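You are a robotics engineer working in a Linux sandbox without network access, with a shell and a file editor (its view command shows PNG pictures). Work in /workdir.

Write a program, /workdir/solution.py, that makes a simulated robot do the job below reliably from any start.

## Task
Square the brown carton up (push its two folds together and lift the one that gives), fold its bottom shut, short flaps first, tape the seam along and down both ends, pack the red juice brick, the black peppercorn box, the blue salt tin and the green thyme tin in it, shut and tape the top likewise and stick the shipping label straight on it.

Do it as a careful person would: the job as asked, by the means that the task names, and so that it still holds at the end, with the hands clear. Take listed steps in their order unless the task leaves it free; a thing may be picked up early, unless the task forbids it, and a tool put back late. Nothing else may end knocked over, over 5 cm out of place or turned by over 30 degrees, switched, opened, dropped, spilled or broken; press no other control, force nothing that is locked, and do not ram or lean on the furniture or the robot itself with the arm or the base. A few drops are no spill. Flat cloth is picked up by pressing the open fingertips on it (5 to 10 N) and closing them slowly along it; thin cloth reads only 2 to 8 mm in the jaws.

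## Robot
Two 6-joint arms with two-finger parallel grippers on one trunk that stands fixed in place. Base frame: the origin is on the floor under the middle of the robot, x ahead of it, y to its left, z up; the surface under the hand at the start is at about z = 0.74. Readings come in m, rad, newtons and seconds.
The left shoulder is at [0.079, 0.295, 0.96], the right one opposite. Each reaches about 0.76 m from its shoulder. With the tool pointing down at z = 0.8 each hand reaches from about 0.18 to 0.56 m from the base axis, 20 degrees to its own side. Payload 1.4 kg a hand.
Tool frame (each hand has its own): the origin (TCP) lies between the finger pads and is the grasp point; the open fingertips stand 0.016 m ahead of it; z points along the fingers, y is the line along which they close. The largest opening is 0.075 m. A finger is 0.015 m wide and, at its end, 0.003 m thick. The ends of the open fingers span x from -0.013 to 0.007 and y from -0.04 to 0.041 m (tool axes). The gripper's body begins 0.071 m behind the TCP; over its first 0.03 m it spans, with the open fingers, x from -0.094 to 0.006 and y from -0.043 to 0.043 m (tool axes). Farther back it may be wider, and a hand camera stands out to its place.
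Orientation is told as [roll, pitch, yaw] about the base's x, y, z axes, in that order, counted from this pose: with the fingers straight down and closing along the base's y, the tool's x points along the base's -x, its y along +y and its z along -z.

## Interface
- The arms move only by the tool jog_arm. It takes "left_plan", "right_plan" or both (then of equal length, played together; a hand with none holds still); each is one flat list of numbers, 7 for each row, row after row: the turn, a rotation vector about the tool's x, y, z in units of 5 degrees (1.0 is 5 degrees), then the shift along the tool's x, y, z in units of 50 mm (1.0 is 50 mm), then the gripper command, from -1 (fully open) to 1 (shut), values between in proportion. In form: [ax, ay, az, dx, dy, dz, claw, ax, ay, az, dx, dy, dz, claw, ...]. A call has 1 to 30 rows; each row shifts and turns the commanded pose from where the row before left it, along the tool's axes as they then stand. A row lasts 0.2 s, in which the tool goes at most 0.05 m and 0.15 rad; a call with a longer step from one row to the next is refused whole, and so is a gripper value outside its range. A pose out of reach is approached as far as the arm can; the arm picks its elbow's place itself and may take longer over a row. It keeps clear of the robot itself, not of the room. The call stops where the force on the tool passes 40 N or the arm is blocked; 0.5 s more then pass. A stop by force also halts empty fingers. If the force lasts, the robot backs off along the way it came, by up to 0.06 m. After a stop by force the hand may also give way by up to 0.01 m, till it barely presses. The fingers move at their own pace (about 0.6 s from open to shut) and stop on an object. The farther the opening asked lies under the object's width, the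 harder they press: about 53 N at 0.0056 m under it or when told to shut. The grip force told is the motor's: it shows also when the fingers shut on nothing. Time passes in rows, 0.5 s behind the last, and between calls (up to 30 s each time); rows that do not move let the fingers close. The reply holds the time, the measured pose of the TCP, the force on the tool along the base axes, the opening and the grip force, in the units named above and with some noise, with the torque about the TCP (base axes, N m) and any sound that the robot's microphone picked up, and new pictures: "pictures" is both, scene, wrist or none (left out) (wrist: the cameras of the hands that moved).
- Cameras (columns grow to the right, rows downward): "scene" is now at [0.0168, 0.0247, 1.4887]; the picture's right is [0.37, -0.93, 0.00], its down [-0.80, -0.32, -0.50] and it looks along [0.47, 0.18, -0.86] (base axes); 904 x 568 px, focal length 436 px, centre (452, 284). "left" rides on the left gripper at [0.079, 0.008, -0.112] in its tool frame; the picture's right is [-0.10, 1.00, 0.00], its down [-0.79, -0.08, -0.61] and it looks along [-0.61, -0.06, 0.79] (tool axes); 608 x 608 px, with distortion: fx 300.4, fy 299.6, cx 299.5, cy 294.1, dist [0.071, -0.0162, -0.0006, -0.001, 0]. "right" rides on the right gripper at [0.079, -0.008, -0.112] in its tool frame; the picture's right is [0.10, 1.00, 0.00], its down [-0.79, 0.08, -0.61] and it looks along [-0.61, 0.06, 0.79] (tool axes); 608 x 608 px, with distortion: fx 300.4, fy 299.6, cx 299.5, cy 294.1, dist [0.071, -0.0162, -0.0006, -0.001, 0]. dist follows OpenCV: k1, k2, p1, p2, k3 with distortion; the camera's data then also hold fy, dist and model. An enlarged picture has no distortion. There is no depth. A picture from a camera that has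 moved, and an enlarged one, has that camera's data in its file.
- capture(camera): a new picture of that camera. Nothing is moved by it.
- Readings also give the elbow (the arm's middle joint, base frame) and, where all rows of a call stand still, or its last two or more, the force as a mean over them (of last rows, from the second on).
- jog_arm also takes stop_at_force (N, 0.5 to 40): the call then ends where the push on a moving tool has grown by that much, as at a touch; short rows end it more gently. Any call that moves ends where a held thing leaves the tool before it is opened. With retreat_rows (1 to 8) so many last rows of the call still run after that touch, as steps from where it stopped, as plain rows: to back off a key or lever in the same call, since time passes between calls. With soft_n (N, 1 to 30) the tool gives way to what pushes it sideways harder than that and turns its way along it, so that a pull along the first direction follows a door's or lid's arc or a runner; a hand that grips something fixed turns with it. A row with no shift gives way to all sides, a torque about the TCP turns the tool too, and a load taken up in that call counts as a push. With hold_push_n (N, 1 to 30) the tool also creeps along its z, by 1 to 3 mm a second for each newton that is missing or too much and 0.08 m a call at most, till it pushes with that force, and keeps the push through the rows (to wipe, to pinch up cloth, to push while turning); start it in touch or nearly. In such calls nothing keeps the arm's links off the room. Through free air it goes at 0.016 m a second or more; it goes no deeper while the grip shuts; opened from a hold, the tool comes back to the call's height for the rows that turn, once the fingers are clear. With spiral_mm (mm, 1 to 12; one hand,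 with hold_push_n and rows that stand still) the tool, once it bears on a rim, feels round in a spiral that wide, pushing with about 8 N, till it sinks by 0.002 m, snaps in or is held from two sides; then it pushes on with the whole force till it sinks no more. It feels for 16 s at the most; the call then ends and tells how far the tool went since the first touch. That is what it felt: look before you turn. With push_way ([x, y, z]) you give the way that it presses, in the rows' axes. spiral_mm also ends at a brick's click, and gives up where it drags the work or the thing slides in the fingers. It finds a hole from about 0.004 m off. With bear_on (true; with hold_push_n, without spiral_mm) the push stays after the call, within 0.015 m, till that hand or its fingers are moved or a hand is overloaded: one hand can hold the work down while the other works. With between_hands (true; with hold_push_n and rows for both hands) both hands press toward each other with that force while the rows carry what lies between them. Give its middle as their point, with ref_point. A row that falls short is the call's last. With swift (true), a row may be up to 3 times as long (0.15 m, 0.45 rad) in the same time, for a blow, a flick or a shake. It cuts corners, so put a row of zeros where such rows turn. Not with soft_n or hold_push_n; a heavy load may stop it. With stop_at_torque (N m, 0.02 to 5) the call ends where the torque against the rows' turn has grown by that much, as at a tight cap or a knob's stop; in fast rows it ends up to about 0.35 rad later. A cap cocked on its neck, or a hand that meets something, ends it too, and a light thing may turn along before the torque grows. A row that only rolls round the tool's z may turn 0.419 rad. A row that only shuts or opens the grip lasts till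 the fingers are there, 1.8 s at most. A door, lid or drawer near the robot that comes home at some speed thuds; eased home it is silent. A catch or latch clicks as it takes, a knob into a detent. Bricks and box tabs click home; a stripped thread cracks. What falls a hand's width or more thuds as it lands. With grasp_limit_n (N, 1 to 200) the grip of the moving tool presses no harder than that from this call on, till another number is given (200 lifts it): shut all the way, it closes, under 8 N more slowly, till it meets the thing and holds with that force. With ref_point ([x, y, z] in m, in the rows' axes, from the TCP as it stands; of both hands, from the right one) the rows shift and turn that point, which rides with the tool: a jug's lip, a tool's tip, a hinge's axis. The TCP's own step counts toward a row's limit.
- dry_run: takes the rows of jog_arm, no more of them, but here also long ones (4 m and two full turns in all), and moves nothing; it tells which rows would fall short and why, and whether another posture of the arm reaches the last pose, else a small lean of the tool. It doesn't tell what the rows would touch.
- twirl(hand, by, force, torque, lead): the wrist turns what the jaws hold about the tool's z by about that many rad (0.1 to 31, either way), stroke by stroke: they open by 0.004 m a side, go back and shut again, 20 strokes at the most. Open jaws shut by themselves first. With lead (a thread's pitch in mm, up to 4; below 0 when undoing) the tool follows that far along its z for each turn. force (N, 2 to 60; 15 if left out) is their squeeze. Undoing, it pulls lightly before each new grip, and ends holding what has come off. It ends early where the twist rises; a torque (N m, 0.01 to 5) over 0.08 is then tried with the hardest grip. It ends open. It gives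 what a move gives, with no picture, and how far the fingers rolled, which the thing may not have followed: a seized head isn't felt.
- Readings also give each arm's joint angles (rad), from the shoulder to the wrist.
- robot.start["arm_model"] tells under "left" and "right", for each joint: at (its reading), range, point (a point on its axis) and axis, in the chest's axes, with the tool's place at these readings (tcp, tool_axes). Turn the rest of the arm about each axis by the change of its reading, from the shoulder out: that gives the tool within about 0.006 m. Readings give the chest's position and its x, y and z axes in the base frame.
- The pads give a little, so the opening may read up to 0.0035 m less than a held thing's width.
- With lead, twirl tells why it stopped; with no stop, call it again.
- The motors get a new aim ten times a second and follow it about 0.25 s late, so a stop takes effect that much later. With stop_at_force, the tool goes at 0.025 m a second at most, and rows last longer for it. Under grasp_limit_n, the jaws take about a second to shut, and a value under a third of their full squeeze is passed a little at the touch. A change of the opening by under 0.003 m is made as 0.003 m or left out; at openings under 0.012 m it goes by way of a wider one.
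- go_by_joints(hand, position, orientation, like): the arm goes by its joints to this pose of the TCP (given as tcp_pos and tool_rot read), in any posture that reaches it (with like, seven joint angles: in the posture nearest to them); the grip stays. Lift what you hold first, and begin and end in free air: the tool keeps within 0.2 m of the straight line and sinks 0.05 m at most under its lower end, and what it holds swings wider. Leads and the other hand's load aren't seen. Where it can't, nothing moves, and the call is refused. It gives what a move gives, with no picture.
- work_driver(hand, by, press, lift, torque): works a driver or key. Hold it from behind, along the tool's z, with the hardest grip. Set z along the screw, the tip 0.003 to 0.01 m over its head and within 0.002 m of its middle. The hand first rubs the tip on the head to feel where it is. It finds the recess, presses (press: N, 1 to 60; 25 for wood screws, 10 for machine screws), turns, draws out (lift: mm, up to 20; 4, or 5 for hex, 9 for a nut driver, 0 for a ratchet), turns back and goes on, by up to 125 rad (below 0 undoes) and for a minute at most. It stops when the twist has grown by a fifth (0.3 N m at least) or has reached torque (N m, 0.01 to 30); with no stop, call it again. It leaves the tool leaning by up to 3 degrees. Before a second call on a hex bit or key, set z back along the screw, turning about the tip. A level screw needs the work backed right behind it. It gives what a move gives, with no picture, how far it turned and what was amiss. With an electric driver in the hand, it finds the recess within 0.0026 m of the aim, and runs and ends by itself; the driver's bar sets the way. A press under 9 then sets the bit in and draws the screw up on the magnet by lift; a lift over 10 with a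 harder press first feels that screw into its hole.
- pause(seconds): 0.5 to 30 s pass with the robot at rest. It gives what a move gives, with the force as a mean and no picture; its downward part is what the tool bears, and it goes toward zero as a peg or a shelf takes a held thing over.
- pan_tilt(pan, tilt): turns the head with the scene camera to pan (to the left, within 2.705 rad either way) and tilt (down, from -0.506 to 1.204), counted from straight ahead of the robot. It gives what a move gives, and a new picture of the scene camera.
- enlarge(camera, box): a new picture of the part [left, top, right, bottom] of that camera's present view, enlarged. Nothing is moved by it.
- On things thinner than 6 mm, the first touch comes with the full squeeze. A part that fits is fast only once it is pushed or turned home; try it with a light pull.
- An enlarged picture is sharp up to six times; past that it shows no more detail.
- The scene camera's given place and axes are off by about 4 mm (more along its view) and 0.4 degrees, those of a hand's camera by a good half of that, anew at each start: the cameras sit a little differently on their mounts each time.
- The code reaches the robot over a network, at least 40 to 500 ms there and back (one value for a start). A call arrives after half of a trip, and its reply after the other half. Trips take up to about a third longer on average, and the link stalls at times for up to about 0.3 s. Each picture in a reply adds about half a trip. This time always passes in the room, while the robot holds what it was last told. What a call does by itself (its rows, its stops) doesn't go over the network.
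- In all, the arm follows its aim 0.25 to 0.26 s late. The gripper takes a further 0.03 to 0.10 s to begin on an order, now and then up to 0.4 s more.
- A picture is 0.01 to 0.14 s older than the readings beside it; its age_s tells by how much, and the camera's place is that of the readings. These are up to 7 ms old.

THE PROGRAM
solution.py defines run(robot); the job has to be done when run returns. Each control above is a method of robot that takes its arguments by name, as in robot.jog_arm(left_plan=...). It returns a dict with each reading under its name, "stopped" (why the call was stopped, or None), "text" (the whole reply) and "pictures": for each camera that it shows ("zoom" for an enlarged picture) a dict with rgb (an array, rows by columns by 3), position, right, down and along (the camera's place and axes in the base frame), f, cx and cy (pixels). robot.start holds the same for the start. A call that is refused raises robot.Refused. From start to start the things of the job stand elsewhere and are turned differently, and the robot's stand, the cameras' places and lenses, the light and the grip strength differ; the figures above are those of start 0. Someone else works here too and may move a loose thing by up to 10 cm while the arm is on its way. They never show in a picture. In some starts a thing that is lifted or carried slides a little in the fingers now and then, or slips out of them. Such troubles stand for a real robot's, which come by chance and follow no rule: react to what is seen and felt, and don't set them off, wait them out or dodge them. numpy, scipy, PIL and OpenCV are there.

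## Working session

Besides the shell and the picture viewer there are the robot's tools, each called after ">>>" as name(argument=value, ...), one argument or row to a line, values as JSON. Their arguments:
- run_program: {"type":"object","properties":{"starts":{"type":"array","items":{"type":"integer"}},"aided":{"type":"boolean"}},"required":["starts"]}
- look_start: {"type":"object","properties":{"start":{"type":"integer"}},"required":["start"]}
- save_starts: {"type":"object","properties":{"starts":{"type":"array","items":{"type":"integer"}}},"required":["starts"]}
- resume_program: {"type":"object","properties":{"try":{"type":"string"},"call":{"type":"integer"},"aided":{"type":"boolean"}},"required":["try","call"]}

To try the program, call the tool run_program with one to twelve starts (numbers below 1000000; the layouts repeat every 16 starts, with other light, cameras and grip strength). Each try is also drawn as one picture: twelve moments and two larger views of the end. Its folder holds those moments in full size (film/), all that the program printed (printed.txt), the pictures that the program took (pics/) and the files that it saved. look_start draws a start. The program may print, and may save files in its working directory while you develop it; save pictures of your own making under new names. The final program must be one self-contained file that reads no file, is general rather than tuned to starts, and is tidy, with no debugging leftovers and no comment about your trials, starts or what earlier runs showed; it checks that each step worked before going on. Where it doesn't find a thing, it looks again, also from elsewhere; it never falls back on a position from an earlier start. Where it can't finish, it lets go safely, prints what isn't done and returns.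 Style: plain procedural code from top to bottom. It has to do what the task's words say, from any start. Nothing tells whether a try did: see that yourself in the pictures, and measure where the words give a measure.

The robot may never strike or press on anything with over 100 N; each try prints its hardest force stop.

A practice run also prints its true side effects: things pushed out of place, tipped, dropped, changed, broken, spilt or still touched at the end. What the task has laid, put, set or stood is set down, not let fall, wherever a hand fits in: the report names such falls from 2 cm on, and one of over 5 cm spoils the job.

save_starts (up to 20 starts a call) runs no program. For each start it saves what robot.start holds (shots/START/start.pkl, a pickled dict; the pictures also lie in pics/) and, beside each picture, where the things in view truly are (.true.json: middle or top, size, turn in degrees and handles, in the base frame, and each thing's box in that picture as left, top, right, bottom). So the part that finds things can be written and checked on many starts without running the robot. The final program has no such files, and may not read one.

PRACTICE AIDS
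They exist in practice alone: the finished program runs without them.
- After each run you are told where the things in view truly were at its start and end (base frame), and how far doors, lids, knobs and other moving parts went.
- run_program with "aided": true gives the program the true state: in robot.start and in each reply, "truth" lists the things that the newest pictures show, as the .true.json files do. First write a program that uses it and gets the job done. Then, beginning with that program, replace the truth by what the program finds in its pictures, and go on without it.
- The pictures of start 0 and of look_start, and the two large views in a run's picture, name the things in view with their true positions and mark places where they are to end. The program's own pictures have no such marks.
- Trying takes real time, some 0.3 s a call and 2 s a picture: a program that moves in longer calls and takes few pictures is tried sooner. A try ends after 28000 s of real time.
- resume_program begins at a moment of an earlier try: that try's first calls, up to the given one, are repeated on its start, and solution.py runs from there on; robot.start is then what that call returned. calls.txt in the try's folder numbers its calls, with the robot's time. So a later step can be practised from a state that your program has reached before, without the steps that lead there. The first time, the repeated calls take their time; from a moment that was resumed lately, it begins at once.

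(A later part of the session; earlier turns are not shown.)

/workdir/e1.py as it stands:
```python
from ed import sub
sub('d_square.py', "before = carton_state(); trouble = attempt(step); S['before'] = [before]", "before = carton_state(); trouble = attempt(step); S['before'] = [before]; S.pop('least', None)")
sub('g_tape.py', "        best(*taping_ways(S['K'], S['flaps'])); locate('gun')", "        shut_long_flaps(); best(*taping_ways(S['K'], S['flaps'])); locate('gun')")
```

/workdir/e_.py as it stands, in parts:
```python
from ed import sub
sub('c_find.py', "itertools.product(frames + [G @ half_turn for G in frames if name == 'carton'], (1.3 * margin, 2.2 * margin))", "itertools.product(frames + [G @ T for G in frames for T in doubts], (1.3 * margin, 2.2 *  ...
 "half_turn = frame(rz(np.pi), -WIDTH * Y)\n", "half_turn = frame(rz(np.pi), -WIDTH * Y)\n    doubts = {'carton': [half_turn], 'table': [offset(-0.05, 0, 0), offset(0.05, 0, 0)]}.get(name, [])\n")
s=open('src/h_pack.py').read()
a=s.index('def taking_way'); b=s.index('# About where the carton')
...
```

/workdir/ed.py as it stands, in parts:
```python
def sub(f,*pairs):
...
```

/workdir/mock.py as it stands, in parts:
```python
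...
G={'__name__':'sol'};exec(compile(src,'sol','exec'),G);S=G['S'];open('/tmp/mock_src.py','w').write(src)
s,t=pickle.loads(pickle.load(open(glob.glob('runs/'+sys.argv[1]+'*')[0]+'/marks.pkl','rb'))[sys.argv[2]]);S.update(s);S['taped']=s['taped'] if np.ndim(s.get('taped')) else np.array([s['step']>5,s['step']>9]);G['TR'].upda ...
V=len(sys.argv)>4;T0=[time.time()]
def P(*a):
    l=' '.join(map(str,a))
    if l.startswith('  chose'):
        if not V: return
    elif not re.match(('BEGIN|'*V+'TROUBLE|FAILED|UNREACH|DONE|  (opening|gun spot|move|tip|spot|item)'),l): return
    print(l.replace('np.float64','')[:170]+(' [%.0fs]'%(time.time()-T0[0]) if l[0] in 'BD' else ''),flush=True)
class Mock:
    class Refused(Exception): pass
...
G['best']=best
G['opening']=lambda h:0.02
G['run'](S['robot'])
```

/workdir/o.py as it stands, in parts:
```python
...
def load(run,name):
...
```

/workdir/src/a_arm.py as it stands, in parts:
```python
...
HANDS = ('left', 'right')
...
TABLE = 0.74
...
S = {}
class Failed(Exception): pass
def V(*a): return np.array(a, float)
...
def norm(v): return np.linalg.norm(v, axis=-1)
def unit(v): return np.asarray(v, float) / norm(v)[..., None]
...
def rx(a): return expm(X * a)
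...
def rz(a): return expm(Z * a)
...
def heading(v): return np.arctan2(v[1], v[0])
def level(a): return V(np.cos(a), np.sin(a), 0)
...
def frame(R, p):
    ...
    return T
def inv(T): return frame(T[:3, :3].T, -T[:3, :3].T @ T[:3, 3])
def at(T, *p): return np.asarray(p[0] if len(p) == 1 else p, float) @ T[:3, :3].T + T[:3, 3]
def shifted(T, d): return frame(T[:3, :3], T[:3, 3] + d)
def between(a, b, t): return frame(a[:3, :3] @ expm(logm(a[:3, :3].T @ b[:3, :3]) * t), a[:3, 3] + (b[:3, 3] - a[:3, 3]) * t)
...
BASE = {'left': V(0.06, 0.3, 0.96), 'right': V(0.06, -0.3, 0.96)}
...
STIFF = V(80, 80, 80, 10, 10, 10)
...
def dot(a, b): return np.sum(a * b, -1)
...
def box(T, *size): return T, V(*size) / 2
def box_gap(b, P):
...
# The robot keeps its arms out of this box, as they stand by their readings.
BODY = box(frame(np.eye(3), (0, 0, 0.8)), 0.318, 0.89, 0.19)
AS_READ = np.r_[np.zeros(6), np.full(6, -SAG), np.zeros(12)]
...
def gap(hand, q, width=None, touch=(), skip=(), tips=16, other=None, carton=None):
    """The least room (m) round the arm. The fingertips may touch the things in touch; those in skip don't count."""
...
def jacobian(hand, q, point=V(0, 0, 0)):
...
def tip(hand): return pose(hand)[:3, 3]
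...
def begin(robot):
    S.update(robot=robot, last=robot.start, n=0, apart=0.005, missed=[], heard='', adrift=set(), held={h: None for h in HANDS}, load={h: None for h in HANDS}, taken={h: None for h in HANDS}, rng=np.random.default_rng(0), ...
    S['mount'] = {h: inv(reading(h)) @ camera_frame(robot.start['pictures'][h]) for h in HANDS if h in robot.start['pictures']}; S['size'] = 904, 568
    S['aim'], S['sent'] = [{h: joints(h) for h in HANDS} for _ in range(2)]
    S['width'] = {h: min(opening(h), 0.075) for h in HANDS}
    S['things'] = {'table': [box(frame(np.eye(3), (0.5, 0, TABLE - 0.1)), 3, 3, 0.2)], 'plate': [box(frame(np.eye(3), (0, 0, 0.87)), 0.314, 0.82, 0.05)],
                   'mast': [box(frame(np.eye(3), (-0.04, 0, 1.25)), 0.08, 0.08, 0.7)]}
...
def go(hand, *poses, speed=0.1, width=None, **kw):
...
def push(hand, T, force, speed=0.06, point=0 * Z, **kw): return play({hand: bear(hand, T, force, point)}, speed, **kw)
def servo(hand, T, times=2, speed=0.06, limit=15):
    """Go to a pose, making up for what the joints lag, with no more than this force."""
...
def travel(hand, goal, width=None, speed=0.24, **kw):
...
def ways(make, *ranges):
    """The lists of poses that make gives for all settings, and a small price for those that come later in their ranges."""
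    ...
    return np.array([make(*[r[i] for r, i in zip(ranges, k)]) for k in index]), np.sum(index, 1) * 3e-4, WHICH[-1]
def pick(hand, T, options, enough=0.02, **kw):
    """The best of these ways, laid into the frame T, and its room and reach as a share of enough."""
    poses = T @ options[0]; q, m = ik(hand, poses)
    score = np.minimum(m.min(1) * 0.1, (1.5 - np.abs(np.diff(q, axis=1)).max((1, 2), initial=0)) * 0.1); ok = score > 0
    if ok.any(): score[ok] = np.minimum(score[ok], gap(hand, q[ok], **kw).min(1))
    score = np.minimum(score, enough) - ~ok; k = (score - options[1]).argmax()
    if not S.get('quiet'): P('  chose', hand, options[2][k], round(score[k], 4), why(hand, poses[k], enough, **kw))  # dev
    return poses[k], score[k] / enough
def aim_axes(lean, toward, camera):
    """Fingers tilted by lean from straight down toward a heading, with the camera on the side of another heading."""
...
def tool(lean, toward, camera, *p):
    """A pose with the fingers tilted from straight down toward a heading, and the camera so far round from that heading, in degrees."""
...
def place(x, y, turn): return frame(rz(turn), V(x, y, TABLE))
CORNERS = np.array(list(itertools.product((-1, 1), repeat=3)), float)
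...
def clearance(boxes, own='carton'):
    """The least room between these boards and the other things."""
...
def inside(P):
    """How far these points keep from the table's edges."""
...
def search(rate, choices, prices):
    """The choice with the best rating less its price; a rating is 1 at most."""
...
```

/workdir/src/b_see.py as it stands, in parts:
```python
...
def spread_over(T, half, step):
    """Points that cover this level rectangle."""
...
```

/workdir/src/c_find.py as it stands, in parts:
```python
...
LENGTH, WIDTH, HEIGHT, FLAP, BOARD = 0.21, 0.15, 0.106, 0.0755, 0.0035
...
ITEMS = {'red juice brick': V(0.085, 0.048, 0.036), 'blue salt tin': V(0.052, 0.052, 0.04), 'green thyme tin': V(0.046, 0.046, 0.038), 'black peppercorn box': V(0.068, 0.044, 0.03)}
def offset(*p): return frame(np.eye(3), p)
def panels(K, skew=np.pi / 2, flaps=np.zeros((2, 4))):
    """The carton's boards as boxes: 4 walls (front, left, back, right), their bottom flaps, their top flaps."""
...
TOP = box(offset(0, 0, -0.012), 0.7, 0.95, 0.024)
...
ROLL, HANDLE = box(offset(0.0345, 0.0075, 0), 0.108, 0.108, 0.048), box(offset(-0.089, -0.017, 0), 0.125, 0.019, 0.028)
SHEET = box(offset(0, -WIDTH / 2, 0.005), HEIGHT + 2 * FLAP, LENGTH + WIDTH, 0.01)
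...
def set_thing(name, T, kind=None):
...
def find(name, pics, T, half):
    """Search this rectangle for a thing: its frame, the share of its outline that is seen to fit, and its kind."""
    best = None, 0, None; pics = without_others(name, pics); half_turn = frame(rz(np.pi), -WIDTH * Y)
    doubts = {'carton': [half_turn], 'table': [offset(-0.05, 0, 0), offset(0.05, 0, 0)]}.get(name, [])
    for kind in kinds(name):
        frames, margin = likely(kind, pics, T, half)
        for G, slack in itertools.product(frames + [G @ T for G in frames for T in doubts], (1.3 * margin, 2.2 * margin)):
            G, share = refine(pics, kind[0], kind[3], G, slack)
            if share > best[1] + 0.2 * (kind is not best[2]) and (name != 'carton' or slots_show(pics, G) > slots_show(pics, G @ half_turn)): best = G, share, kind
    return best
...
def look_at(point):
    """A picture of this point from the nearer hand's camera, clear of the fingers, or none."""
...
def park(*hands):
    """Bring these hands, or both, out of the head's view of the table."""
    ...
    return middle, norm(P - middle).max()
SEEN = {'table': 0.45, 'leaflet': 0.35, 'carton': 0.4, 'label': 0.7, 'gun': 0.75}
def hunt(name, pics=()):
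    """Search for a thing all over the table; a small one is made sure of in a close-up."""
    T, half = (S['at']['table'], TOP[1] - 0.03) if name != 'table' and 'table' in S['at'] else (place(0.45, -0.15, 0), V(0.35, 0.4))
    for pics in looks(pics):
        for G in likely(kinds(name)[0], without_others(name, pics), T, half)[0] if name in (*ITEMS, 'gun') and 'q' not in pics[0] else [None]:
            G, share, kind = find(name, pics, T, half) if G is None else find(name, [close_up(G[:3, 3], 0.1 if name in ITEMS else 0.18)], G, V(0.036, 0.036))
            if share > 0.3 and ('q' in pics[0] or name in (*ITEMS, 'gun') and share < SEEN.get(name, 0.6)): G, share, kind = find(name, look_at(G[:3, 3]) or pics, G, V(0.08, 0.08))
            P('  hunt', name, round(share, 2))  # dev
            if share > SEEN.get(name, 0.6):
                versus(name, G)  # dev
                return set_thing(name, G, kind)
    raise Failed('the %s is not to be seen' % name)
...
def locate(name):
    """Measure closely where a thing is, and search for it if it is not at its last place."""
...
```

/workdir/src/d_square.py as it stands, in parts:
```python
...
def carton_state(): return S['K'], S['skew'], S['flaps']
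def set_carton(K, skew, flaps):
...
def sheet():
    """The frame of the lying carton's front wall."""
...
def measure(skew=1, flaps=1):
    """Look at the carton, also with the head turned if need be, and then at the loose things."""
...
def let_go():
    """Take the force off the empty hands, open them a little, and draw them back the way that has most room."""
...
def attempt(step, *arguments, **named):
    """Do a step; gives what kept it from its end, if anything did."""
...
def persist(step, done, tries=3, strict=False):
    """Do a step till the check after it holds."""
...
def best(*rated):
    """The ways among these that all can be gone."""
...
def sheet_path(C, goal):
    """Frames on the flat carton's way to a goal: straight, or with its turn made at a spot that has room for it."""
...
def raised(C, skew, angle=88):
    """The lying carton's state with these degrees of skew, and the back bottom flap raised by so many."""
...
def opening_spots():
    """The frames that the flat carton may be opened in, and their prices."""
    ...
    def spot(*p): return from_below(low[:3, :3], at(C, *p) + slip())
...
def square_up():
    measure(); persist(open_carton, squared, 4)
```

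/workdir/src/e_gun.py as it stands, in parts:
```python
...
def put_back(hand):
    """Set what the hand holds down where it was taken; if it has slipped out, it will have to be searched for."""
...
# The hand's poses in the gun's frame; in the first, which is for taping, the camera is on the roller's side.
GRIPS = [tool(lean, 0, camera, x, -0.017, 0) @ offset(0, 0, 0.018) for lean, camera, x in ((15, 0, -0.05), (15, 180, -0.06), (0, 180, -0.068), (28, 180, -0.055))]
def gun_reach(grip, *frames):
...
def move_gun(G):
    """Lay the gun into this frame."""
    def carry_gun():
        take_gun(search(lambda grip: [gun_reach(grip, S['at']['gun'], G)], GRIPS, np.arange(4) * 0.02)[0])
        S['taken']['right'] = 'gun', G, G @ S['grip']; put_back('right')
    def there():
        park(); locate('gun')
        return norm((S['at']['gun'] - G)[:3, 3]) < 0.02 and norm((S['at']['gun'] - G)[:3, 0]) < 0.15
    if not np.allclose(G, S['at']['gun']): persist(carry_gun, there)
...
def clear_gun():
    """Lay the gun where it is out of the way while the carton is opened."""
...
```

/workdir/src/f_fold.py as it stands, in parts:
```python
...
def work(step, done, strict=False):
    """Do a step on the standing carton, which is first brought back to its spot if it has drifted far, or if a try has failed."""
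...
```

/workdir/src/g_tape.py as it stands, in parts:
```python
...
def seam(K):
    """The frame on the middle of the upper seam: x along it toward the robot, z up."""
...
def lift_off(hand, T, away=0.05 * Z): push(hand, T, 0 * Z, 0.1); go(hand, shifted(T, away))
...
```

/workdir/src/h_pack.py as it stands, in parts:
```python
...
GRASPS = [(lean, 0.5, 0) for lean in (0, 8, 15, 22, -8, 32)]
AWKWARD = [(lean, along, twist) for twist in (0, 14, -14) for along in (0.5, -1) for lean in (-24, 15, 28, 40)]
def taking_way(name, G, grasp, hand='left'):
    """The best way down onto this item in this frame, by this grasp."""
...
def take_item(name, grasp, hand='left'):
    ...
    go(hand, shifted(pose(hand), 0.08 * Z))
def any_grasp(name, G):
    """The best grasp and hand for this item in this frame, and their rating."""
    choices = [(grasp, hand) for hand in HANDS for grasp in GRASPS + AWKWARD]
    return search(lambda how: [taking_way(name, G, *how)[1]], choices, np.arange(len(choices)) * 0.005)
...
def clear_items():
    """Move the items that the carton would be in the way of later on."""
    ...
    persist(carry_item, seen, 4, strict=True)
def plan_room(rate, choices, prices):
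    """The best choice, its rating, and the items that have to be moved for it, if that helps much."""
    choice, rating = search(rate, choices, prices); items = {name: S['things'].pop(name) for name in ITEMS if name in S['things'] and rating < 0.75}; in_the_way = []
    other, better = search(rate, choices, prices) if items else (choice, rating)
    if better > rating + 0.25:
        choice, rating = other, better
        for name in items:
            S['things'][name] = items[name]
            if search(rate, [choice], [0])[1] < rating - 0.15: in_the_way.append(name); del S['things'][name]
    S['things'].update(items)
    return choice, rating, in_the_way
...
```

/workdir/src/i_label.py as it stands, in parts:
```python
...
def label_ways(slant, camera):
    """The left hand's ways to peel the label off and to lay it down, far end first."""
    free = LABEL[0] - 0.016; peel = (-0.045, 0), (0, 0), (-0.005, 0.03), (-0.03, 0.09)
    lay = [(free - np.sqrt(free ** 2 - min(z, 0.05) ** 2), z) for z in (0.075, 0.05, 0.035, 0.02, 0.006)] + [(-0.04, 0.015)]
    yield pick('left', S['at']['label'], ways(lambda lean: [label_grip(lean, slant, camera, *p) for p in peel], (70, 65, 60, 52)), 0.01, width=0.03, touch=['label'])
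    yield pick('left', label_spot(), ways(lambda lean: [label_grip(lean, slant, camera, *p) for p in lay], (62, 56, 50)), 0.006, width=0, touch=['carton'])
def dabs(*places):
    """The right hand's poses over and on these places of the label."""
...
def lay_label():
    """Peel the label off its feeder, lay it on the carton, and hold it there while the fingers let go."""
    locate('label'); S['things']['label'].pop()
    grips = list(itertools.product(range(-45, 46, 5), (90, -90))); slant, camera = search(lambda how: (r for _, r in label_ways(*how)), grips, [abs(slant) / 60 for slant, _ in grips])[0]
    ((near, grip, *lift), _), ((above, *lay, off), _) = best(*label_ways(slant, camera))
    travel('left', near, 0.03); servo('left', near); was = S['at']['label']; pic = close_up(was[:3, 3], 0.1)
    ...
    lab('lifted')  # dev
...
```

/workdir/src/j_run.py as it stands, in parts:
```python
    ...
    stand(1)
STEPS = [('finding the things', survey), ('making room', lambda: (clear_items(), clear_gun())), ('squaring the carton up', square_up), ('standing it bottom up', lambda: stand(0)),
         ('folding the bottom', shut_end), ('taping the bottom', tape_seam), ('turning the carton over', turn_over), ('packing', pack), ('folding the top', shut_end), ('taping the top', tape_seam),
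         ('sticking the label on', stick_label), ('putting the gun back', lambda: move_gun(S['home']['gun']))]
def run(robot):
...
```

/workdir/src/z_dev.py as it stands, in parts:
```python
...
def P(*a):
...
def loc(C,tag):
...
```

View /workdir/m.png

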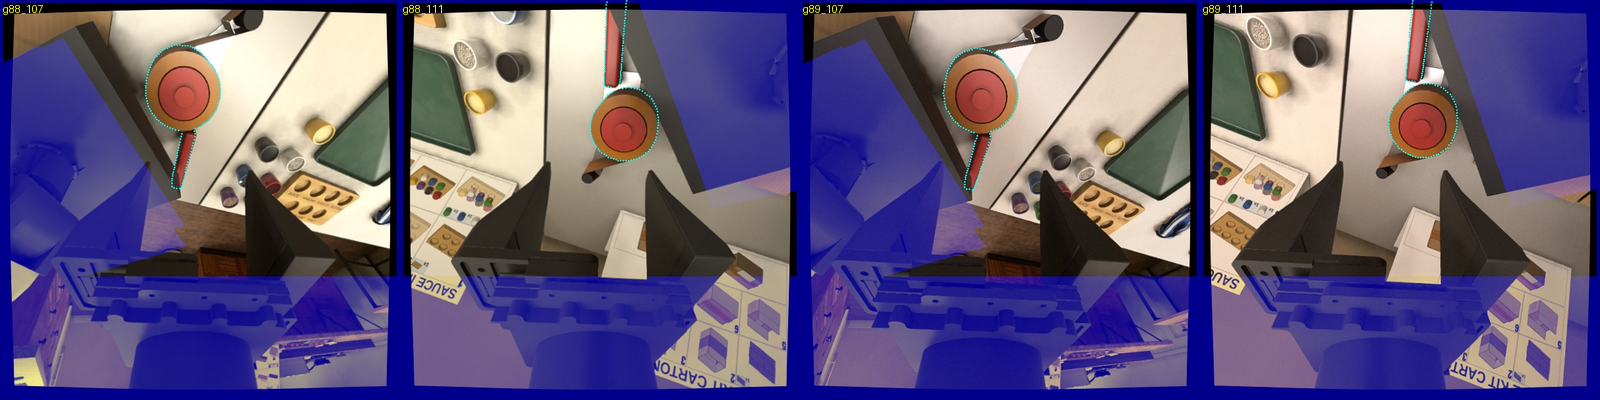

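```bash
cd /workdir && cat src/g_tape.py | sed -n '/^def taping_ways/,$p'; cat ed.py
```

```text
def taping_ways(K, flaps):
    """The right hand's way with the gun, and the left hand's holds on the near end and on the far end of the seam."""
    H = seam(K); carton = panels(K, S['skew'], turned(flaps, upper_end(K), dict.fromkeys(range(4), 90 * D))); held = S['held']['right']; r = END + 0.012
    way = [gun_pose(V(x, 0, z), tilt) for x, z, tilt in ((-r - 0.035, -0.047, 3), (-r, 0.022, 3), (0.06 - r, 0.012, 3), (0, 0.012, 20), (r, 0.012, 52), (r, -0.055, 52), (r, -0.055, 25), (r + 0.03, 0.045, 25))]
    if held is None: carry('right', inv(GRIPS[0]), GUN_BALLS)
    rated = [pick('right', H, ways(lambda: way), 0.012, width=0.022, skip=['carton', 'arm'])]; Q = ik('right', H @ np.array(way))[0]
    for other, rise, places, sides, towards in ((Q[:3], 0.07, (0.07, 0.08, 0.06), [0], [180]), (Q[4:7], 0.035, (-0.04, -0.07, -0.01, 0.02), (0, -0.018, -0.036), range(60, 241, 30))):
        options = ways(lambda x, y, lean, toward, camera: [tool(lean, toward, camera, x, y, z) for z in (rise, 0)], places, sides, (20, 12), towards, (180, 0))
        rated.append(pick('left', H, options, 0.015, width=0.06, touch=['carton'], other=other, carton=carton))
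    S['held']['right'] = held
    return rated
def hold_long_flaps(H, hold):
    """Catch both long flaps with the left hand's open fingers, and press them shut."""
    K = S['K']; end = upper_end(K); first = np.clip(S['flaps'][end, [0, 2]].min(), 35 * D, 70 * D)
    on_both = lambda angle, width, more=0: shifted(hold, ((WIDTH - width) / 2 / np.tan(angle) + more) * Z)
    travel('left', on_both(first, 0.075, 0.035), 0.075); servo('left', on_both(first, 0.075, 0.022))
    for a, width, force in ((first, 0.075, 2), ((first + 70 * D) / 2, 0.064, 6), (72 * D, 0.05, 10), (90 * D, 0.044, 16)):
        push('left', on_both(a, width), -force * Z, widths={'left': width})
        loc(H, round(a / D))  # dev
    if at(inv(H), tip('left'))[2] > 0.008: raise Failed('the long flaps do not shut')
    set_carton(K, S['skew'], turned(S['flaps'], end, dict.fromkeys(range(4), 90 * D)))
def lift_off(hand, T, away=0.05 * Z): push(hand, T, 0 * Z, 0.1); go(hand, shifted(T, away))
def track():
    """The seam's frame from a new close-up, as the carton shifts under the hands."""
    pic = carton_picture(S['K'], 0.2); K, share = refine([pic], 'brown', solids(panels(np.eye(4), S['skew'], S['flaps'])), S['K'], 0.012, 0.3)
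    P('  track', round(share, 2), np.round(at(inv(seam(S['K'])), seam(K)[:3, 3]), 3), round(wrap(heading(K[:3, 0]) - heading(S['K'][:3, 0])) / D, 1))  # dev
    if share > 0.5: set_carton(K, S['skew'], S['flaps'])
    report('tracked', pic)  # dev
    return seam(S['K'])
def land(H, p, tilt, press, hold, aside=0):
    """Bring the roller from this place onto a wall; it drifts sideways as the force grows, so the aim is put right till it is on the seam's line."""
    for _ in range(3):
        hover(H, p + aside * Y, tilt, hold, V(0.008, 0.004, 0.004)); press_roller(H, p + aside * Y + 0.005 * unit(press), tilt, press, hold)
        if abs(roller(H)[1]) < 0.005: return
        aside = np.clip(aside - roller(H)[1], -0.018, 0.018)
def tape():
    """Roll the gun up the far wall, along the seam and down the near wall, and cut the tape."""
    _, ((_, hold), _), _ = best(*taping_ways(S['K'], S['flaps'])); hold_long_flaps(seam(S['K']), hold); H = track(); p = V(-END - 0.02, 0, -0.045); upright = lambda p: 3
    travel('right', H @ gun_pose(p - 0.027 * X, 3), speed=0.15); land(H, p, 3, 6 * X, hold); S['heard'] = ''
    roll(H, 6 * X, 0.008 * Z, -0.014, upright, hold); far = roller(H)[0]; near = far + 2 * END + 0.022; started = 'rip' in S['heard']
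    press_roller(H, roller(H), 3, 0.5 * X + 1.5 * Z, hold); hover(H, V(far, 0, 0.022), 3, hold, V(0.02, 0.02, 0.005))
    force = hover(H, V(far + 0.022, 0, 0.02), 3, hold, V(0.005, 0.006, 0.01)); press_roller(H, V(far + 0.022, 0, 0.011), 3, force * X - 6 * Z, hold)
    if not started: raise Failed('the tape does not take')
    if roller(H)[2] < -0.003: raise Failed('the roller has missed the top')
    roll(H, -6 * Z, 0.014 * X, far + 0.06, upright, hold); press_roller(H, roller(H), 3, -8 * Z, None); lift_off('left', hold, H[:3, :3] @ V(0.02, 0, 0.06)); park('left')
    for goal in (0.03, near - 0.028): H = track(); roll(H, -6 * Z, 0.014 * X, goal, lambda p: np.interp(p[0], (-0.04, END - 0.02), (3, 52)), None)
    if 'snap' in S['heard']: raise Failed('the tape has torn')
    top = roller(H)[2]; (above, hold), _ = taping_ways(S['K'], S['flaps'])[2]; travel('left', above, 0.05); go('left', hold); push('left', hold, -16 * Z)
    hover(H, V(near, 0, top), 52, hold, V(0.004, 0.01, 0.01)); H = track(); rips = S['heard'].count('rip')
    land(H, V(near, 0, top - 0.026), 52, -6 * X, hold, -0.006); roll(H, -6 * X, -0.009 * Z, 0.054 - top, lambda p: 52, hold)
    if S['heard'].count('rip') < rips + 3 and 'snap' not in S['heard']: H = track(); land(H, V(near, 0, top - 0.05), 52, -7.5 * X, hold, -0.006)
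    P(S['heard'])  # dev
    p = roller(H)
    for tilt in (52, 44, 36, 29, 22):
        if tilt < 52: press_roller(H, p, tilt, -4 * X, hold)
        if 'snap' in S['heard']: break
    S['whole'] = True; press_roller(H, p + 0.03 * X, tilt, 0 * X, hold); lift_off('left', hold, (above - hold)[:3, 3]); attempt(park, 'left'); go('right', H @ gun_pose(p + V(0.03, 0, 0.1), tilt))
def tape_shows(depths=(0.022, 0.032)):
    """Whether tape shows all along the upper seam, and so far down the near wall."""
    H = seam(S['K']); pic = close_up(H[:3, 3], 0.16); line = [(x, 0) for x in np.linspace(-0.09, 0.09, 7)] + [(END, -z) for z in depths]
    across = sample(cv2.GaussianBlur(tone(pic, 'tape'), (0, 0), 2), pixel(pic, at(H, np.array([[(x, y, z) for y in (-0.008, 0.008, -0.042, 0.042)] for x, z in line]))))
    P('  tape shows', np.round((across[:, :2].mean(1) - across[:, 2:].mean(1)) * 100).astype(int))  # dev
    return (across[:, :2].mean(1) - across[:, 2:].mean(1)).min() > 0.02
def tape_seam():
    """Take the gun from its place, tape the upper seam, and put the gun back."""
    end = upper_end(S['K']); S['whole'] = False
    def run_tape():
        shut_long_flaps(); best(*taping_ways(S['K'], S['flaps'])); locate('gun')
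        if gun_reach(GRIPS[0], S['at']['gun']) < 0.6: move_gun(gun_spot(lambda: [clearance(S['things']['carton']) / 0.1], -2))
        take_gun(GRIPS[0]); tape(); park('left'); put_back('right')
    work(run_tape, lambda: measure(1, long_flaps(end, 8)) and S['whole'] and tape_shows())
    S['taped'][end] = True; set_carton(S['K'], S['skew'], turned(S['flaps'], end, dict.fromkeys(range(4), 90 * D)))
def sub(f,*pairs):
    s=open('src/'+f).read()
    for a,b in zip(pairs[::2],pairs[1::2]):
        assert s.count(a)==1,(f,s.count(a),a[:60]);s=s.replace(a,b)
    open('src/'+f,'w').write(s)
```

```bash
cd /workdir && python - <<'E'
from ed import sub
s=open('src/h_pack.py').read()
a=s.index('def any_grasp'); b=s.index('def plan_room')
new='''def any_grasp(name, G, hands=HANDS):
    """The best grasp and hand for this item in this frame, and their rating."""
    choices = [(grasp, hand) for grasp in GRASPS + AWKWARD for hand in hands]
    return search(lambda how: [taking_way(name, G, *how)[1]], choices, np.arange(len(choices)) * 0.005)
def shoving_width(name): return min(2 * S['things'][name][0][1][1] - 0.025, 0.07)
def shoving_way(name, axis, force, step, hand):
    """The best way for both fingertips to push a thing by this step, from behind along this axis."""
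    G, half = S['things'][name][0]; behind = V(*G[:2, 3], TABLE) - axis * (dot(np.abs(axis @ G[:3, :3]), half) + 0.005)
    stops = (0, 0.012, 0.09), (0, 0.012, 0), (0, 0, 0), (0.5, 0, 0), (1, 0, 0), (1, 0.012, 0), (1, 0.012, 0.09)
    def way(pitch, roll, camera, height):
        R = rz(heading(axis)) @ rx(roll * D) @ aim_axes(pitch * D, 0, camera * D); flank = (2 - height) * half[2] * max(-np.tan(pitch * D), 0)
        return [frame(R, behind + part * step - (back + flank) * axis + height * half[2] * Z - up * unit(R[:, 2] - 0.5 * Z)) for part, back, up in stops]
    options = ways(way, (55, 45, 30, 15, 0, -10, -20), (0, 15, -15, 30, -30, 45, -45), (0, 180), (0.9, 1.35))
    moving = [(np.array([shifted(T, part * step) for part, _, _ in stops]), half) for T, half in S['things'][name]]
    return pick(hand, np.eye(4), options, 0.004, force * axis, width=shoving_width(name), skip=[name], touch=['carton'], tips=8, carton=moving + S['things']['carton'])
def shove(name, axis, force, step, hand):
    (near, behind, *on, back, off), _ = best(shoving_way(name, axis, force, step, hand))[0]
    P('  shove', name, hand, np.round(step, 3), force)  # dev
    travel(hand, near, shoving_width(name)); go(hand, between(near, behind, 0.8)); servo(hand, behind, limit=5); push(hand, on, force * axis, 0.04)
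    loc(on[-1], 'shoved')  # dev
    set_thing(name, shifted(S['at'][name], step)); push(hand, back, 0 * Z); go(hand, off)
def shove_item(name):
    """Push an item that cannot be gripped where it lies along the table, to where it can."""
    G, half = S['things'][name][0]; choices = [(level(a * D), 1, far * level(a * D), hand) for far in (0.04, 0.08, 0.12) for a in range(0, 360, 15) for hand in HANDS]
    def rate(how):
        T = shifted(G, how[2]); yield min(inside(T[:3, 3]) - 0.04, clearance([(shifted(G, t * how[2]), half) for t in (0.33, 0.67, 1)], name) + 0.004) / 0.008
        yield any_grasp(name, T)[1]
        yield shoving_way(name, *how)[1]
    shove(name, *search(rate, choices, [3 * norm(how[2]) for how in choices])[0]); park(); locate(name)
# About where the carton will stand open for packing.
PACKING = place(0.44, -0.03, 160 * D) @ offset(0, 0, HEIGHT / 2 + BOARD)
def handy(name, G):
    """How well an item in this frame can be taken while the carton stands open for packing."""
    things = S['things']; S['things'] = dict(things, carton=panels(PACKING, 90 * D, V((90, 90, 90, 90), (-45, -52, 0, 0)) * D))
    rating = min(box_gap(b, G[:3, 3]) for b in S['things']['carton']) / 0.08, max(taking_way(name, G, grasp)[1] for grasp in GRASPS); S['things'] = things
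    return min(rating)
def aloof(G):
    """How well an item in this frame keeps out of the room that the opening will take up."""
    return min([box_gap(b, G[:3, 3]) for b in S['busy']], default=1) / 0.04 - 1
def move_item(name, work):
    """Set an item down on a free spot, far from the place of the work, and handy for packing if there is such a spot."""
    def carry_item():
        locate(name)
        if any_grasp(name, S['things'][name][0][0])[1] < 0: shove_item(name)
        G, half = S['things'][name][0]; grasps = {hand: any_grasp(name, G, [hand]) for hand in HANDS}; choices, prices = [], []
        def rate(how):
            T, grasp, hand = how
            yield min(grasps[hand][1] + 0.3, max(aloof(T), 0.05))
            yield min(inside(T[:3, 3]) - 0.04, clearance([(shifted(T, half[2] * Z), half), (T, half)], name) - 0.015) / 0.02
            yield taking_way(name, T, grasp, hand)[1]
            yield max(handy(name, T), 0.4)
        for ((grasp, hand), _), p in itertools.product(grasps.values(), spread_over(S['at']['table'] @ offset(0, 0, half[2]), TOP[1], 0.025)):
            for turn in (0, 0.6, -0.6)[:1 + 2 * int(half[0] > half[1])] * int(0.22 < norm((p - BASE[hand])[:2]) < 0.56):
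                choices.append((frame(rz(heading(p - BASE['left' if p[1] > -0.3 else hand]) + turn), p), grasp, hand))
                prices.append(0.5 - min(norm(p[:2] - work[:2, 3]), 0.45) + 0.02 * min((GRASPS + AWKWARD).index(grasp), 8) + 0.03 * (hand == 'right'))
        (goal, grasp, hand), rating = search(rate, choices, prices); (_, down), _ = best(taking_way(name, goal, grasp, hand))[0]
        P('  item', name, hand, np.round(G[:2, 3], 3), np.round(goal[:2, 3], 3), grasp, round(rating, 2))  # dev
        if rating < 0: raise Failed('there is no free spot for the %s' % name)
        take_item(name, grasp, hand); _, G, T = S['taken'][hand]; S['taken'][hand] = name, down @ inv(T) @ G, down; put_back(hand)
    def seen():
        park(); locate(name)
        return True
    persist(carry_item, seen, 4, strict=True)
'''
open('src/h_pack.py','w').write(s[:a]+new+s[b:])
open('src/i_room.py','w').write('''# ---- making room on a crowded table
def drawing_way(name, top, step):
    """The best way for the right hand's open fingertips to ride on this point of a thing's top, by this step."""
    out = heading(top - BASE['right']) / D; points = top + 0.04 * Z, top, top + step / 2, top + step, top + step + 0.04 * Z
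    options = ways(lambda lean, turn, camera: [tool(lean, out + turn, camera, p) for p in points], (0, 10, 20), (0, 40, -40), (180, 0))
    return pick('right', np.eye(4), options, 0.01, width=0.055, skip=[name])
def draw_along(name, top, step):
    """Press on a thing's top, and draw it along the table by this step."""
    (above, *way, off), _ = best(drawing_way(name, top, step))[0]
    travel('right', above, 0.055); servo('right', shifted(way[0], 0.012 * Z)); push('right', way[0], -8 * Z); push('right', way, 2 * unit(step) - 8 * Z, 0.04)
    for force in (3.5, 5, 6.5, 8):
        loc(way[-1], 'drawn')  # dev
        if dot(way[-1][:3, 3] - tip('right'), unit(step)) > 0.005: push('right', way[-1], force * unit(step) - 8 * Z, 0.04)
    lift_off('right', way[-1], (off - way[-1])[:3, 3])
def free_gun():
    """If the gun lies too near the robot to be gripped, draw it a little away; that is where it will be put back."""
    def reach(G): return max(gun_reach(grip, G) for grip in GRIPS)
    def draw_gun(): draw_along('gun', at(S['at']['gun'] @ ROLL[0], 0, 0, ROLL[1][2]), (goal - S['at']['gun'])[:3, 3]); set_thing('gun', goal)
    def drawn():
        park(); locate('gun')
        return reach(S['at']['gun']) > 0
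    if reach(S['at']['gun']) > -0.3: return
    S['home']['gun'] = goal = max((shifted(S['at']['gun'], 0.036 * level(a * D)) for a in range(0, 360, 30)), key=reach); persist(draw_gun, drawn)
def lane(G):
    """The room that the label's feeder takes up on its way between this frame and the one beside its own place."""
    home = S['home']['label']; x, y, _ = at(inv(home), G[:3, 3])
    return box(home @ offset(0.014 + x, y / 2, -0.0375), 0.142, 0.12 + abs(y), 0.075)
def slide_feeder(goal):
    """Push the label's feeder along one of its axes into this frame, a step at a time."""
    def rest(): return (goal - S['at']['label'])[:3, 3]
    axis = max([*goal[:3, :2].T, *-goal[:3, :2].T], key=lambda axis: dot(axis, rest())); force = 10.5
    for _ in range(10):
        way = rest()
        if dot(way, axis) < 0.008: return
        choices = [(axis, force, way * min(1, far / norm(way)), hand) for far in (0.15, 0.1, 0.05) for hand in HANDS]
        if attempt(shove, 'label', *search(lambda how: [shoving_way('label', *how)[1]], choices, [0.45 - 3 * norm(how[2]) for how in choices])[0]): let_go()
        park(); locate('label'); force = min(force + 1.5 * (norm(way - rest()) < min(norm(way) / 2, 0.025)), 13.5)
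    raise Failed("the label's feeder does not slide")
def clear_table():
    """Plan where the carton is to be opened, and move the items, the label's feeder and the gun that would be in the way."""
    free_gun(); things = dict(S['things']); home = S['at']['label']
    for name in ('gun', *ITEMS): del S['things'][name]
    def rate(G):
        set_thing('label', G); yield 1 if G is home else clearance([lane(G)], 'label') / 0.008
        yield search(opening_rating, *opening_spots())[1]
    shifts = [V(x, y * side, 0) for x, y in ((0, 0.03), (0.028, 0.3), (0.028, 0.35), (0.028, 0.4)) for side in (1, -1)]
    aside = search(rate, [home] + [home @ offset(*shift) for shift in shifts], np.r_[0, 0.5 + norm(np.array(shifts))])[0]
    set_thing('label', aside); goal = search(opening_rating, *opening_spots())[0]
    P('  feeder', np.round(at(inv(home), aside[:3, 3]), 3), 'opening', np.round(goal[:2, 3], 3), round(heading(goal[:3, 0]) / D))  # dev
    S['busy'] = [lane(aside), *panels(*raised(goal, 135)), *[(T @ SHEET[0], SHEET[1]) for T in sheet_path(sheet(), goal)[0]]]; set_thing('label', home); S['things'] = things
    names = [name for name in ITEMS if handy(name, S['things'][name][0][0]) < 0.5 or aside is not home and aloof(S['at'][name]) < 0]
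    while names: move_item(names.pop(np.argmax([any_grasp(name, S['things'][name][0][0])[1] for name in names])), PACKING)
    for G in (home @ offset(at(inv(home), aside[:3, 3])[0], 0, 0), aside) * (aside is not home): slide_feeder(G)
    clear_gun()
def feeder_back():
    """If the label's feeder was slid aside, draw the carton out of its way and slide it back."""
    home, now = S['home']['label'], S['at']['label']; goal = home @ offset(0.02, 0, 0); K, *shape = carton_state()
    def away(): return norm((S['at']['label'] - home)[:3, 3]) > 0.044
    def clear(): return min(box_gap(lane(now), at(T, CORNERS * half)).min() for T, half in S['things']['carton'])
    def rate(step):
        set_carton(shifted(K, step), *shape); yield min(clear(), clearance(S['things']['carton']), inside(at(S['K'], CORNERS * V(0.1, 0.07, 0)))) / 0.025
        yield drawing_way('carton', seam(K)[:3, 3], step)[1]
        yield best_label_grip()[1]
    def draw_carton(): draw_along('carton', seam(S['K'])[:3, 3], spot - S['K'][:3, 3]); set_carton(frame(S['K'][:3, :3], spot), *shape)
    if not away(): return
    steps = spread_over(np.eye(4), V(0.21, 0.21), 0.03); set_thing('label', goal); spot = K[:3, 3] + search(rate, steps, norm(steps))[0]; set_thing('label', now); set_carton(K, *shape)
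    P('  spot', np.round(spot, 3))  # dev
    persist(draw_carton, lambda: measure() and norm(spot - S['K'][:3, 3]) < 0.02); locate('label'); slide_feeder(goal)
    if away(): raise Failed("the label's feeder is not back in its place")
''')
sub('a_arm.py','def pick(hand, T, options, enough=0.02, **kw):\n    """The best of these ways, laid into the frame T, and its room and reach as a share of enough."""',
 'def pick(hand, T, options, enough=0.02, force=None, **kw):\n    """The best of these ways, laid into the frame T, and its room and reach as a share of enough; a force must not bend the wrist too far."""',
 "    if ok.any(): score[ok] = np.minimum(score[ok], gap(hand, q[ok], **kw).min(1))\n",
 "    if ok.any(): score[ok] = np.minimum(score[ok], gap(hand, q[ok], **kw).min(1))\n    if force is not None: score[ok] = np.minimum(score[ok], [0.07 * (0.22 - norm(force @ jacobian(hand, Q[len(Q) // 2])[:3] / STIFF)) for Q in q[ok]])\n",
 "0.318, 0.89, 0.19","0.318, 0.876, 0.19", "missed=[], ","missed=[], busy=[], ")
sub('c_find.py',"'table': [offset(-0.05, 0, 0), offset(0.05, 0, 0)]}","'table': [offset(-0.05, 0, 0), offset(0.05, 0, 0)], 'leaflet': [offset(-0.09, 0, 0)]}","'leaflet': 0.35","'leaflet': 0.5",
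 "G, share, kind = find(name, look_at(G[:3, 3]) or pics, G, V(0.08, 0.08))","G, share, kind = max(find(name, look_at(G[:3, 3]) or pics, G, V(0.08, 0.08)), (G, share, kind), key=lambda found: found[1])")
sub('e_gun.py',"(28, 180, -0.055))]","(28, 180, -0.055), (-12, 180, -0.065))]","np.arange(4) * 0.02","np.arange(len(GRIPS)) * 0.02","norm((S['at']['gun'] - G)[:3, 3]) < 0.02 and","norm((S['at']['gun'] - G)[:3, 3]) < 0.012 and")
sub('i_label.py',"def dabs(*places):","""def best_label_grip():
    grips = list(itertools.product(range(-45, 46, 5), (90, -90)))
    return search(lambda how: (r for _, r in label_ways(*how)), grips, [abs(slant) / 60 for slant, _ in grips])
def dabs(*places):""","    locate('label'); S['things']['label'].pop()\n    grips = list(itertools.product(range(-45, 46, 5), (90, -90))); slant, camera = search(lambda how: (r for _, r in label_ways(*how)), grips, [abs(slant) / 60 for slant, _ in grips])[0]\n    ","    locate('label'); slant, camera = best_label_grip()[0]; ",
 "0.01, width=0.03, touch=['label'])","0.01, width=0.03, skip=['label'], touch=['feeder'])")
sub('d_square.py',"measure(); persist(open_carton, squared, 4)","measure(); persist(open_carton, squared, 4); S['busy'] = []")
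sub('j_run.py',"lambda: (clear_items(), clear_gun())","clear_table","         ('sticking the label on', stick_label), ('putting the gun back', lambda: move_gun(S['home']['gun']))]","         ('putting the gun back', lambda: move_gun(S['home']['gun'])), ('putting the feeder back', feeder_back), ('sticking the label on', stick_label)]")
E
grep -n "\['label'\]" src/*.py | cut -c1-220
```

```text
src/i_label.py:12:    yield pick('left', S['at']['label'], ways(lambda lean: [label_grip(lean, slant, camera, *p) for p in peel], (70, 65, 60, 52)), 0.01, width=0.03, skip=['label'], touch=['feeder'])
src/i_label.py:24:    travel('left', near, 0.03); servo('left', near); was = S['at']['label']; pic = close_up(was[:3, 3], 0.1)
src/i_label.py:25:    if in_view('label', pic) and (not check('label', [pic], 0.012, 0.5) or norm((S['at']['label'] - was)[:3, 3]) > 0.006): raise Failed('the label is not where it was')
src/i_label.py:26:    del S['things']['label'][1:]; go('left', grip, speed=0.05); servo('left', grip, limit=5); jaws('left', 0); go('left', *lift, speed=0.06)
src/i_label.py:32:    T, share = refine([close_up(held[:3, 3], 0.12)], 'white', KINDS['label'][3], held, 0.02, 0.5)
src/i_label.py:42:    measure(); goal = label_spot(); T, share = refine([close_up(goal[:3, 3], 0.14)], 'white', KINDS['label'][3], goal, 0.02)
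src/i_room.py:26:    home = S['home']['label']; x, y, _ = at(inv(home), G[:3, 3])
src/i_room.py:30:    def rest(): return (goal - S['at']['label'])[:3, 3]
src/i_room.py:41:    free_gun(); things = dict(S['things']); home = S['at']['label']
src/i_room.py:57:    home, now = S['home']['label'], S['at']['label']; goal = home @ offset(0.02, 0, 0); K, *shape = carton_state()
src/i_room.py:58:    def away(): return norm((S['at']['label'] - home)[:3, 3]) > 0.044
```

```bash
cd /workdir && python - <<'E'
from ed import sub
sub('i_label.py',"skip=['label'], touch=['feeder'])","touch=['label'])","    grips = list(itertools.product(range(-45, 46, 5), (90, -90)))\n","    grips = list(itertools.product(range(-45, 46, 5), (90, -90))); del S['things']['label'][1:]\n")
sub('i_room.py',"box(home @ offset(0.014 + x, y / 2, -0.0375), 0.142, 0.12 + abs(y), 0.075)","box(home @ offset(0.026 + x, y / 2, -0.0375), 0.118, 0.12 + abs(y), 0.075)","min(clear(), clearance","min(clear() - 0.02, clearance")
s=open('mock.py').read()
s=s.replace("G['TR'].update(t)\n","""G['TR'].update(t)
for k,v in dict(apart=0.005,missed=[],busy=[]).items(): S.setdefault(k,v)
import os
LAY=os.environ.get('LAY') or {'111_start82':'2'}.get(sys.argv[1])
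def put(n,x,y,t): G['set_thing'](n,G['frame'](G['rz'](t*np.pi/180),np.array([x,y,S['at'][n][2,3]])))
if LAY=='2': put('leaflet',0.478,-0.514,-46)
if LAY=='8':
    for n,p in zip(G['ITEMS'],((0.416,-0.086,83),(0.529,-0.017,0),(0.366,-0.004,0),(0.42,0.149,-50))): put(n,*p)
""")
s=s.replace("opening|gun spot|move|tip|spot|item","opening|gun spot|move|tip|spot|item|shove|feeder|slot")
s=s.replace("G['opening']=lambda h:0.02","""G['opening']=lambda h:0.02
G.update(track=lambda:G['seam'](S['K']),land=lambda H,p,tilt,press,hold,aside=0:G['press_roller'](H,p,tilt,0*press,hold),tape_shows=nop,squared=nop,in_view=lambda *a:False)
def is_packed(name):
    G['park']();S['at'].pop(name,None);S['things'].pop(name,None);S['things']['packed']=list(S['packed'].values());return name in S['packed']
G['is_packed']=is_packed
def mark(name): pickle.dump(pickle.dumps(({k:v for k,v in S.items() if k not in('robot','last')},{})),open('/tmp/mark_%s_%s.pkl'%(LAY or sys.argv[1],name),'wb'))
G['mark']=mark
if os.environ.get('FROM'): S.update(pickle.loads(pickle.load(open('/tmp/mark_%s_%s.pkl'%(LAY or sys.argv[1],os.environ['FROM']),'rb')))[0])""")
open('mock.py','w').write(s)
E
export OMP_NUM_THREADS=1 OPENBLAS_NUM_THREADS=1
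(timeout 550 python mock.py 111_start82 s1 3 > /tmp/m2.txt 2>&1 &); timeout 550 python mock.py 111_start89 s1 3 2>&1 | tail -30; sleep 5; echo; tail -30 /tmp/m2.txt
```

```text
  feeder [ 0.028 -0.35   0.   ] opening [ 0.42  -0.005] 32
  item blue salt tin right [0.407 0.167] [ 0.22  -0.566] (32, 0.5, 0) 0.4
  item green thyme tin right [ 0.43  -0.234] [ 0.238 -0.796] (0, 0.5, 0) 0.4
  item black peppercorn box right [0.284 0.013] [ 0.15  -0.708] (0, 0.5, 0) 0.4
  item red juice brick right [0.529 0.055] [ 0.609 -0.283] (28, -1, -14) 0.4
  shove label right [ 0.02 -0.02  0.  ] 10.5
   low shove [0.1]
  shove label left [-0.106 -0.107  0.   ] 10.5
  shove label left [-0.106 -0.107  0.   ] 10.5
  shove label right [-0.035 -0.036  0.   ] 10.5
  opening [ 0.42  -0.005] 32 0.96 []
  gun spot [ 0.016 -0.492] 3 0.66 ready 1.0
  opening spot [ 0.42  -0.005] 32 0.96
   low drag [-1.7, -1.8]
TROUBLE the hands cannot reach that
   low move_carton [-84.7]
TROUBLE the hands cannot reach that
   low move_carton [-84.7]
TROUBLE the hands cannot reach that
   low move_carton [-84.7]
TROUBLE the hands cannot reach that
   low move_carton [-84.7]
TROUBLE the hands cannot reach that
TROUBLE the hands cannot reach that
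Stopped, as the hands cannot reach that. Not done: standing it bottom up, folding the bottom, taping the bottom, turning the carton over, packing, folding the top, taping the top, putting the gun back, putting the feeder back, sticking the label on.
FAILED standing it bottom up the hands cannot reach that

  feeder [0. 0. 0.] opening [ 0.48 -0.08] -8
  item red juice brick right [ 0.42  -0.029] [ 0.326 -0.494] (0, 0.5, 0) 0.4
  item blue salt tin right [ 0.503 -0.12 ] [ 0.026 -0.548] (0, 0.5, 0) 0.4
  item green thyme tin right [ 0.652 -0.038] [ 0.309 -0.794] (40, 0.5, 0) 0.4
   low carry_item [0.2]
  item black peppercorn box right [ 0.574 -0.088] [ 0.432 -0.458] (-24, 0.5, 14) 0.19
  opening [ 0.48 -0.08] -8 0.0 []
  gun spot [ 0.225 -0.548] -110 0.96 ready 1.0
  opening spot [ 0.48 -0.08] -8 0.0
   low open_carton [0.3, 0.5, 1.0, 1.0]
   low move_carton [0.4]
  move left [ 0.42  -0.045  0.868] 165 0.36
  move left [ 0.42  -0.045  0.868] 165 1.0
DONE [56s]
```

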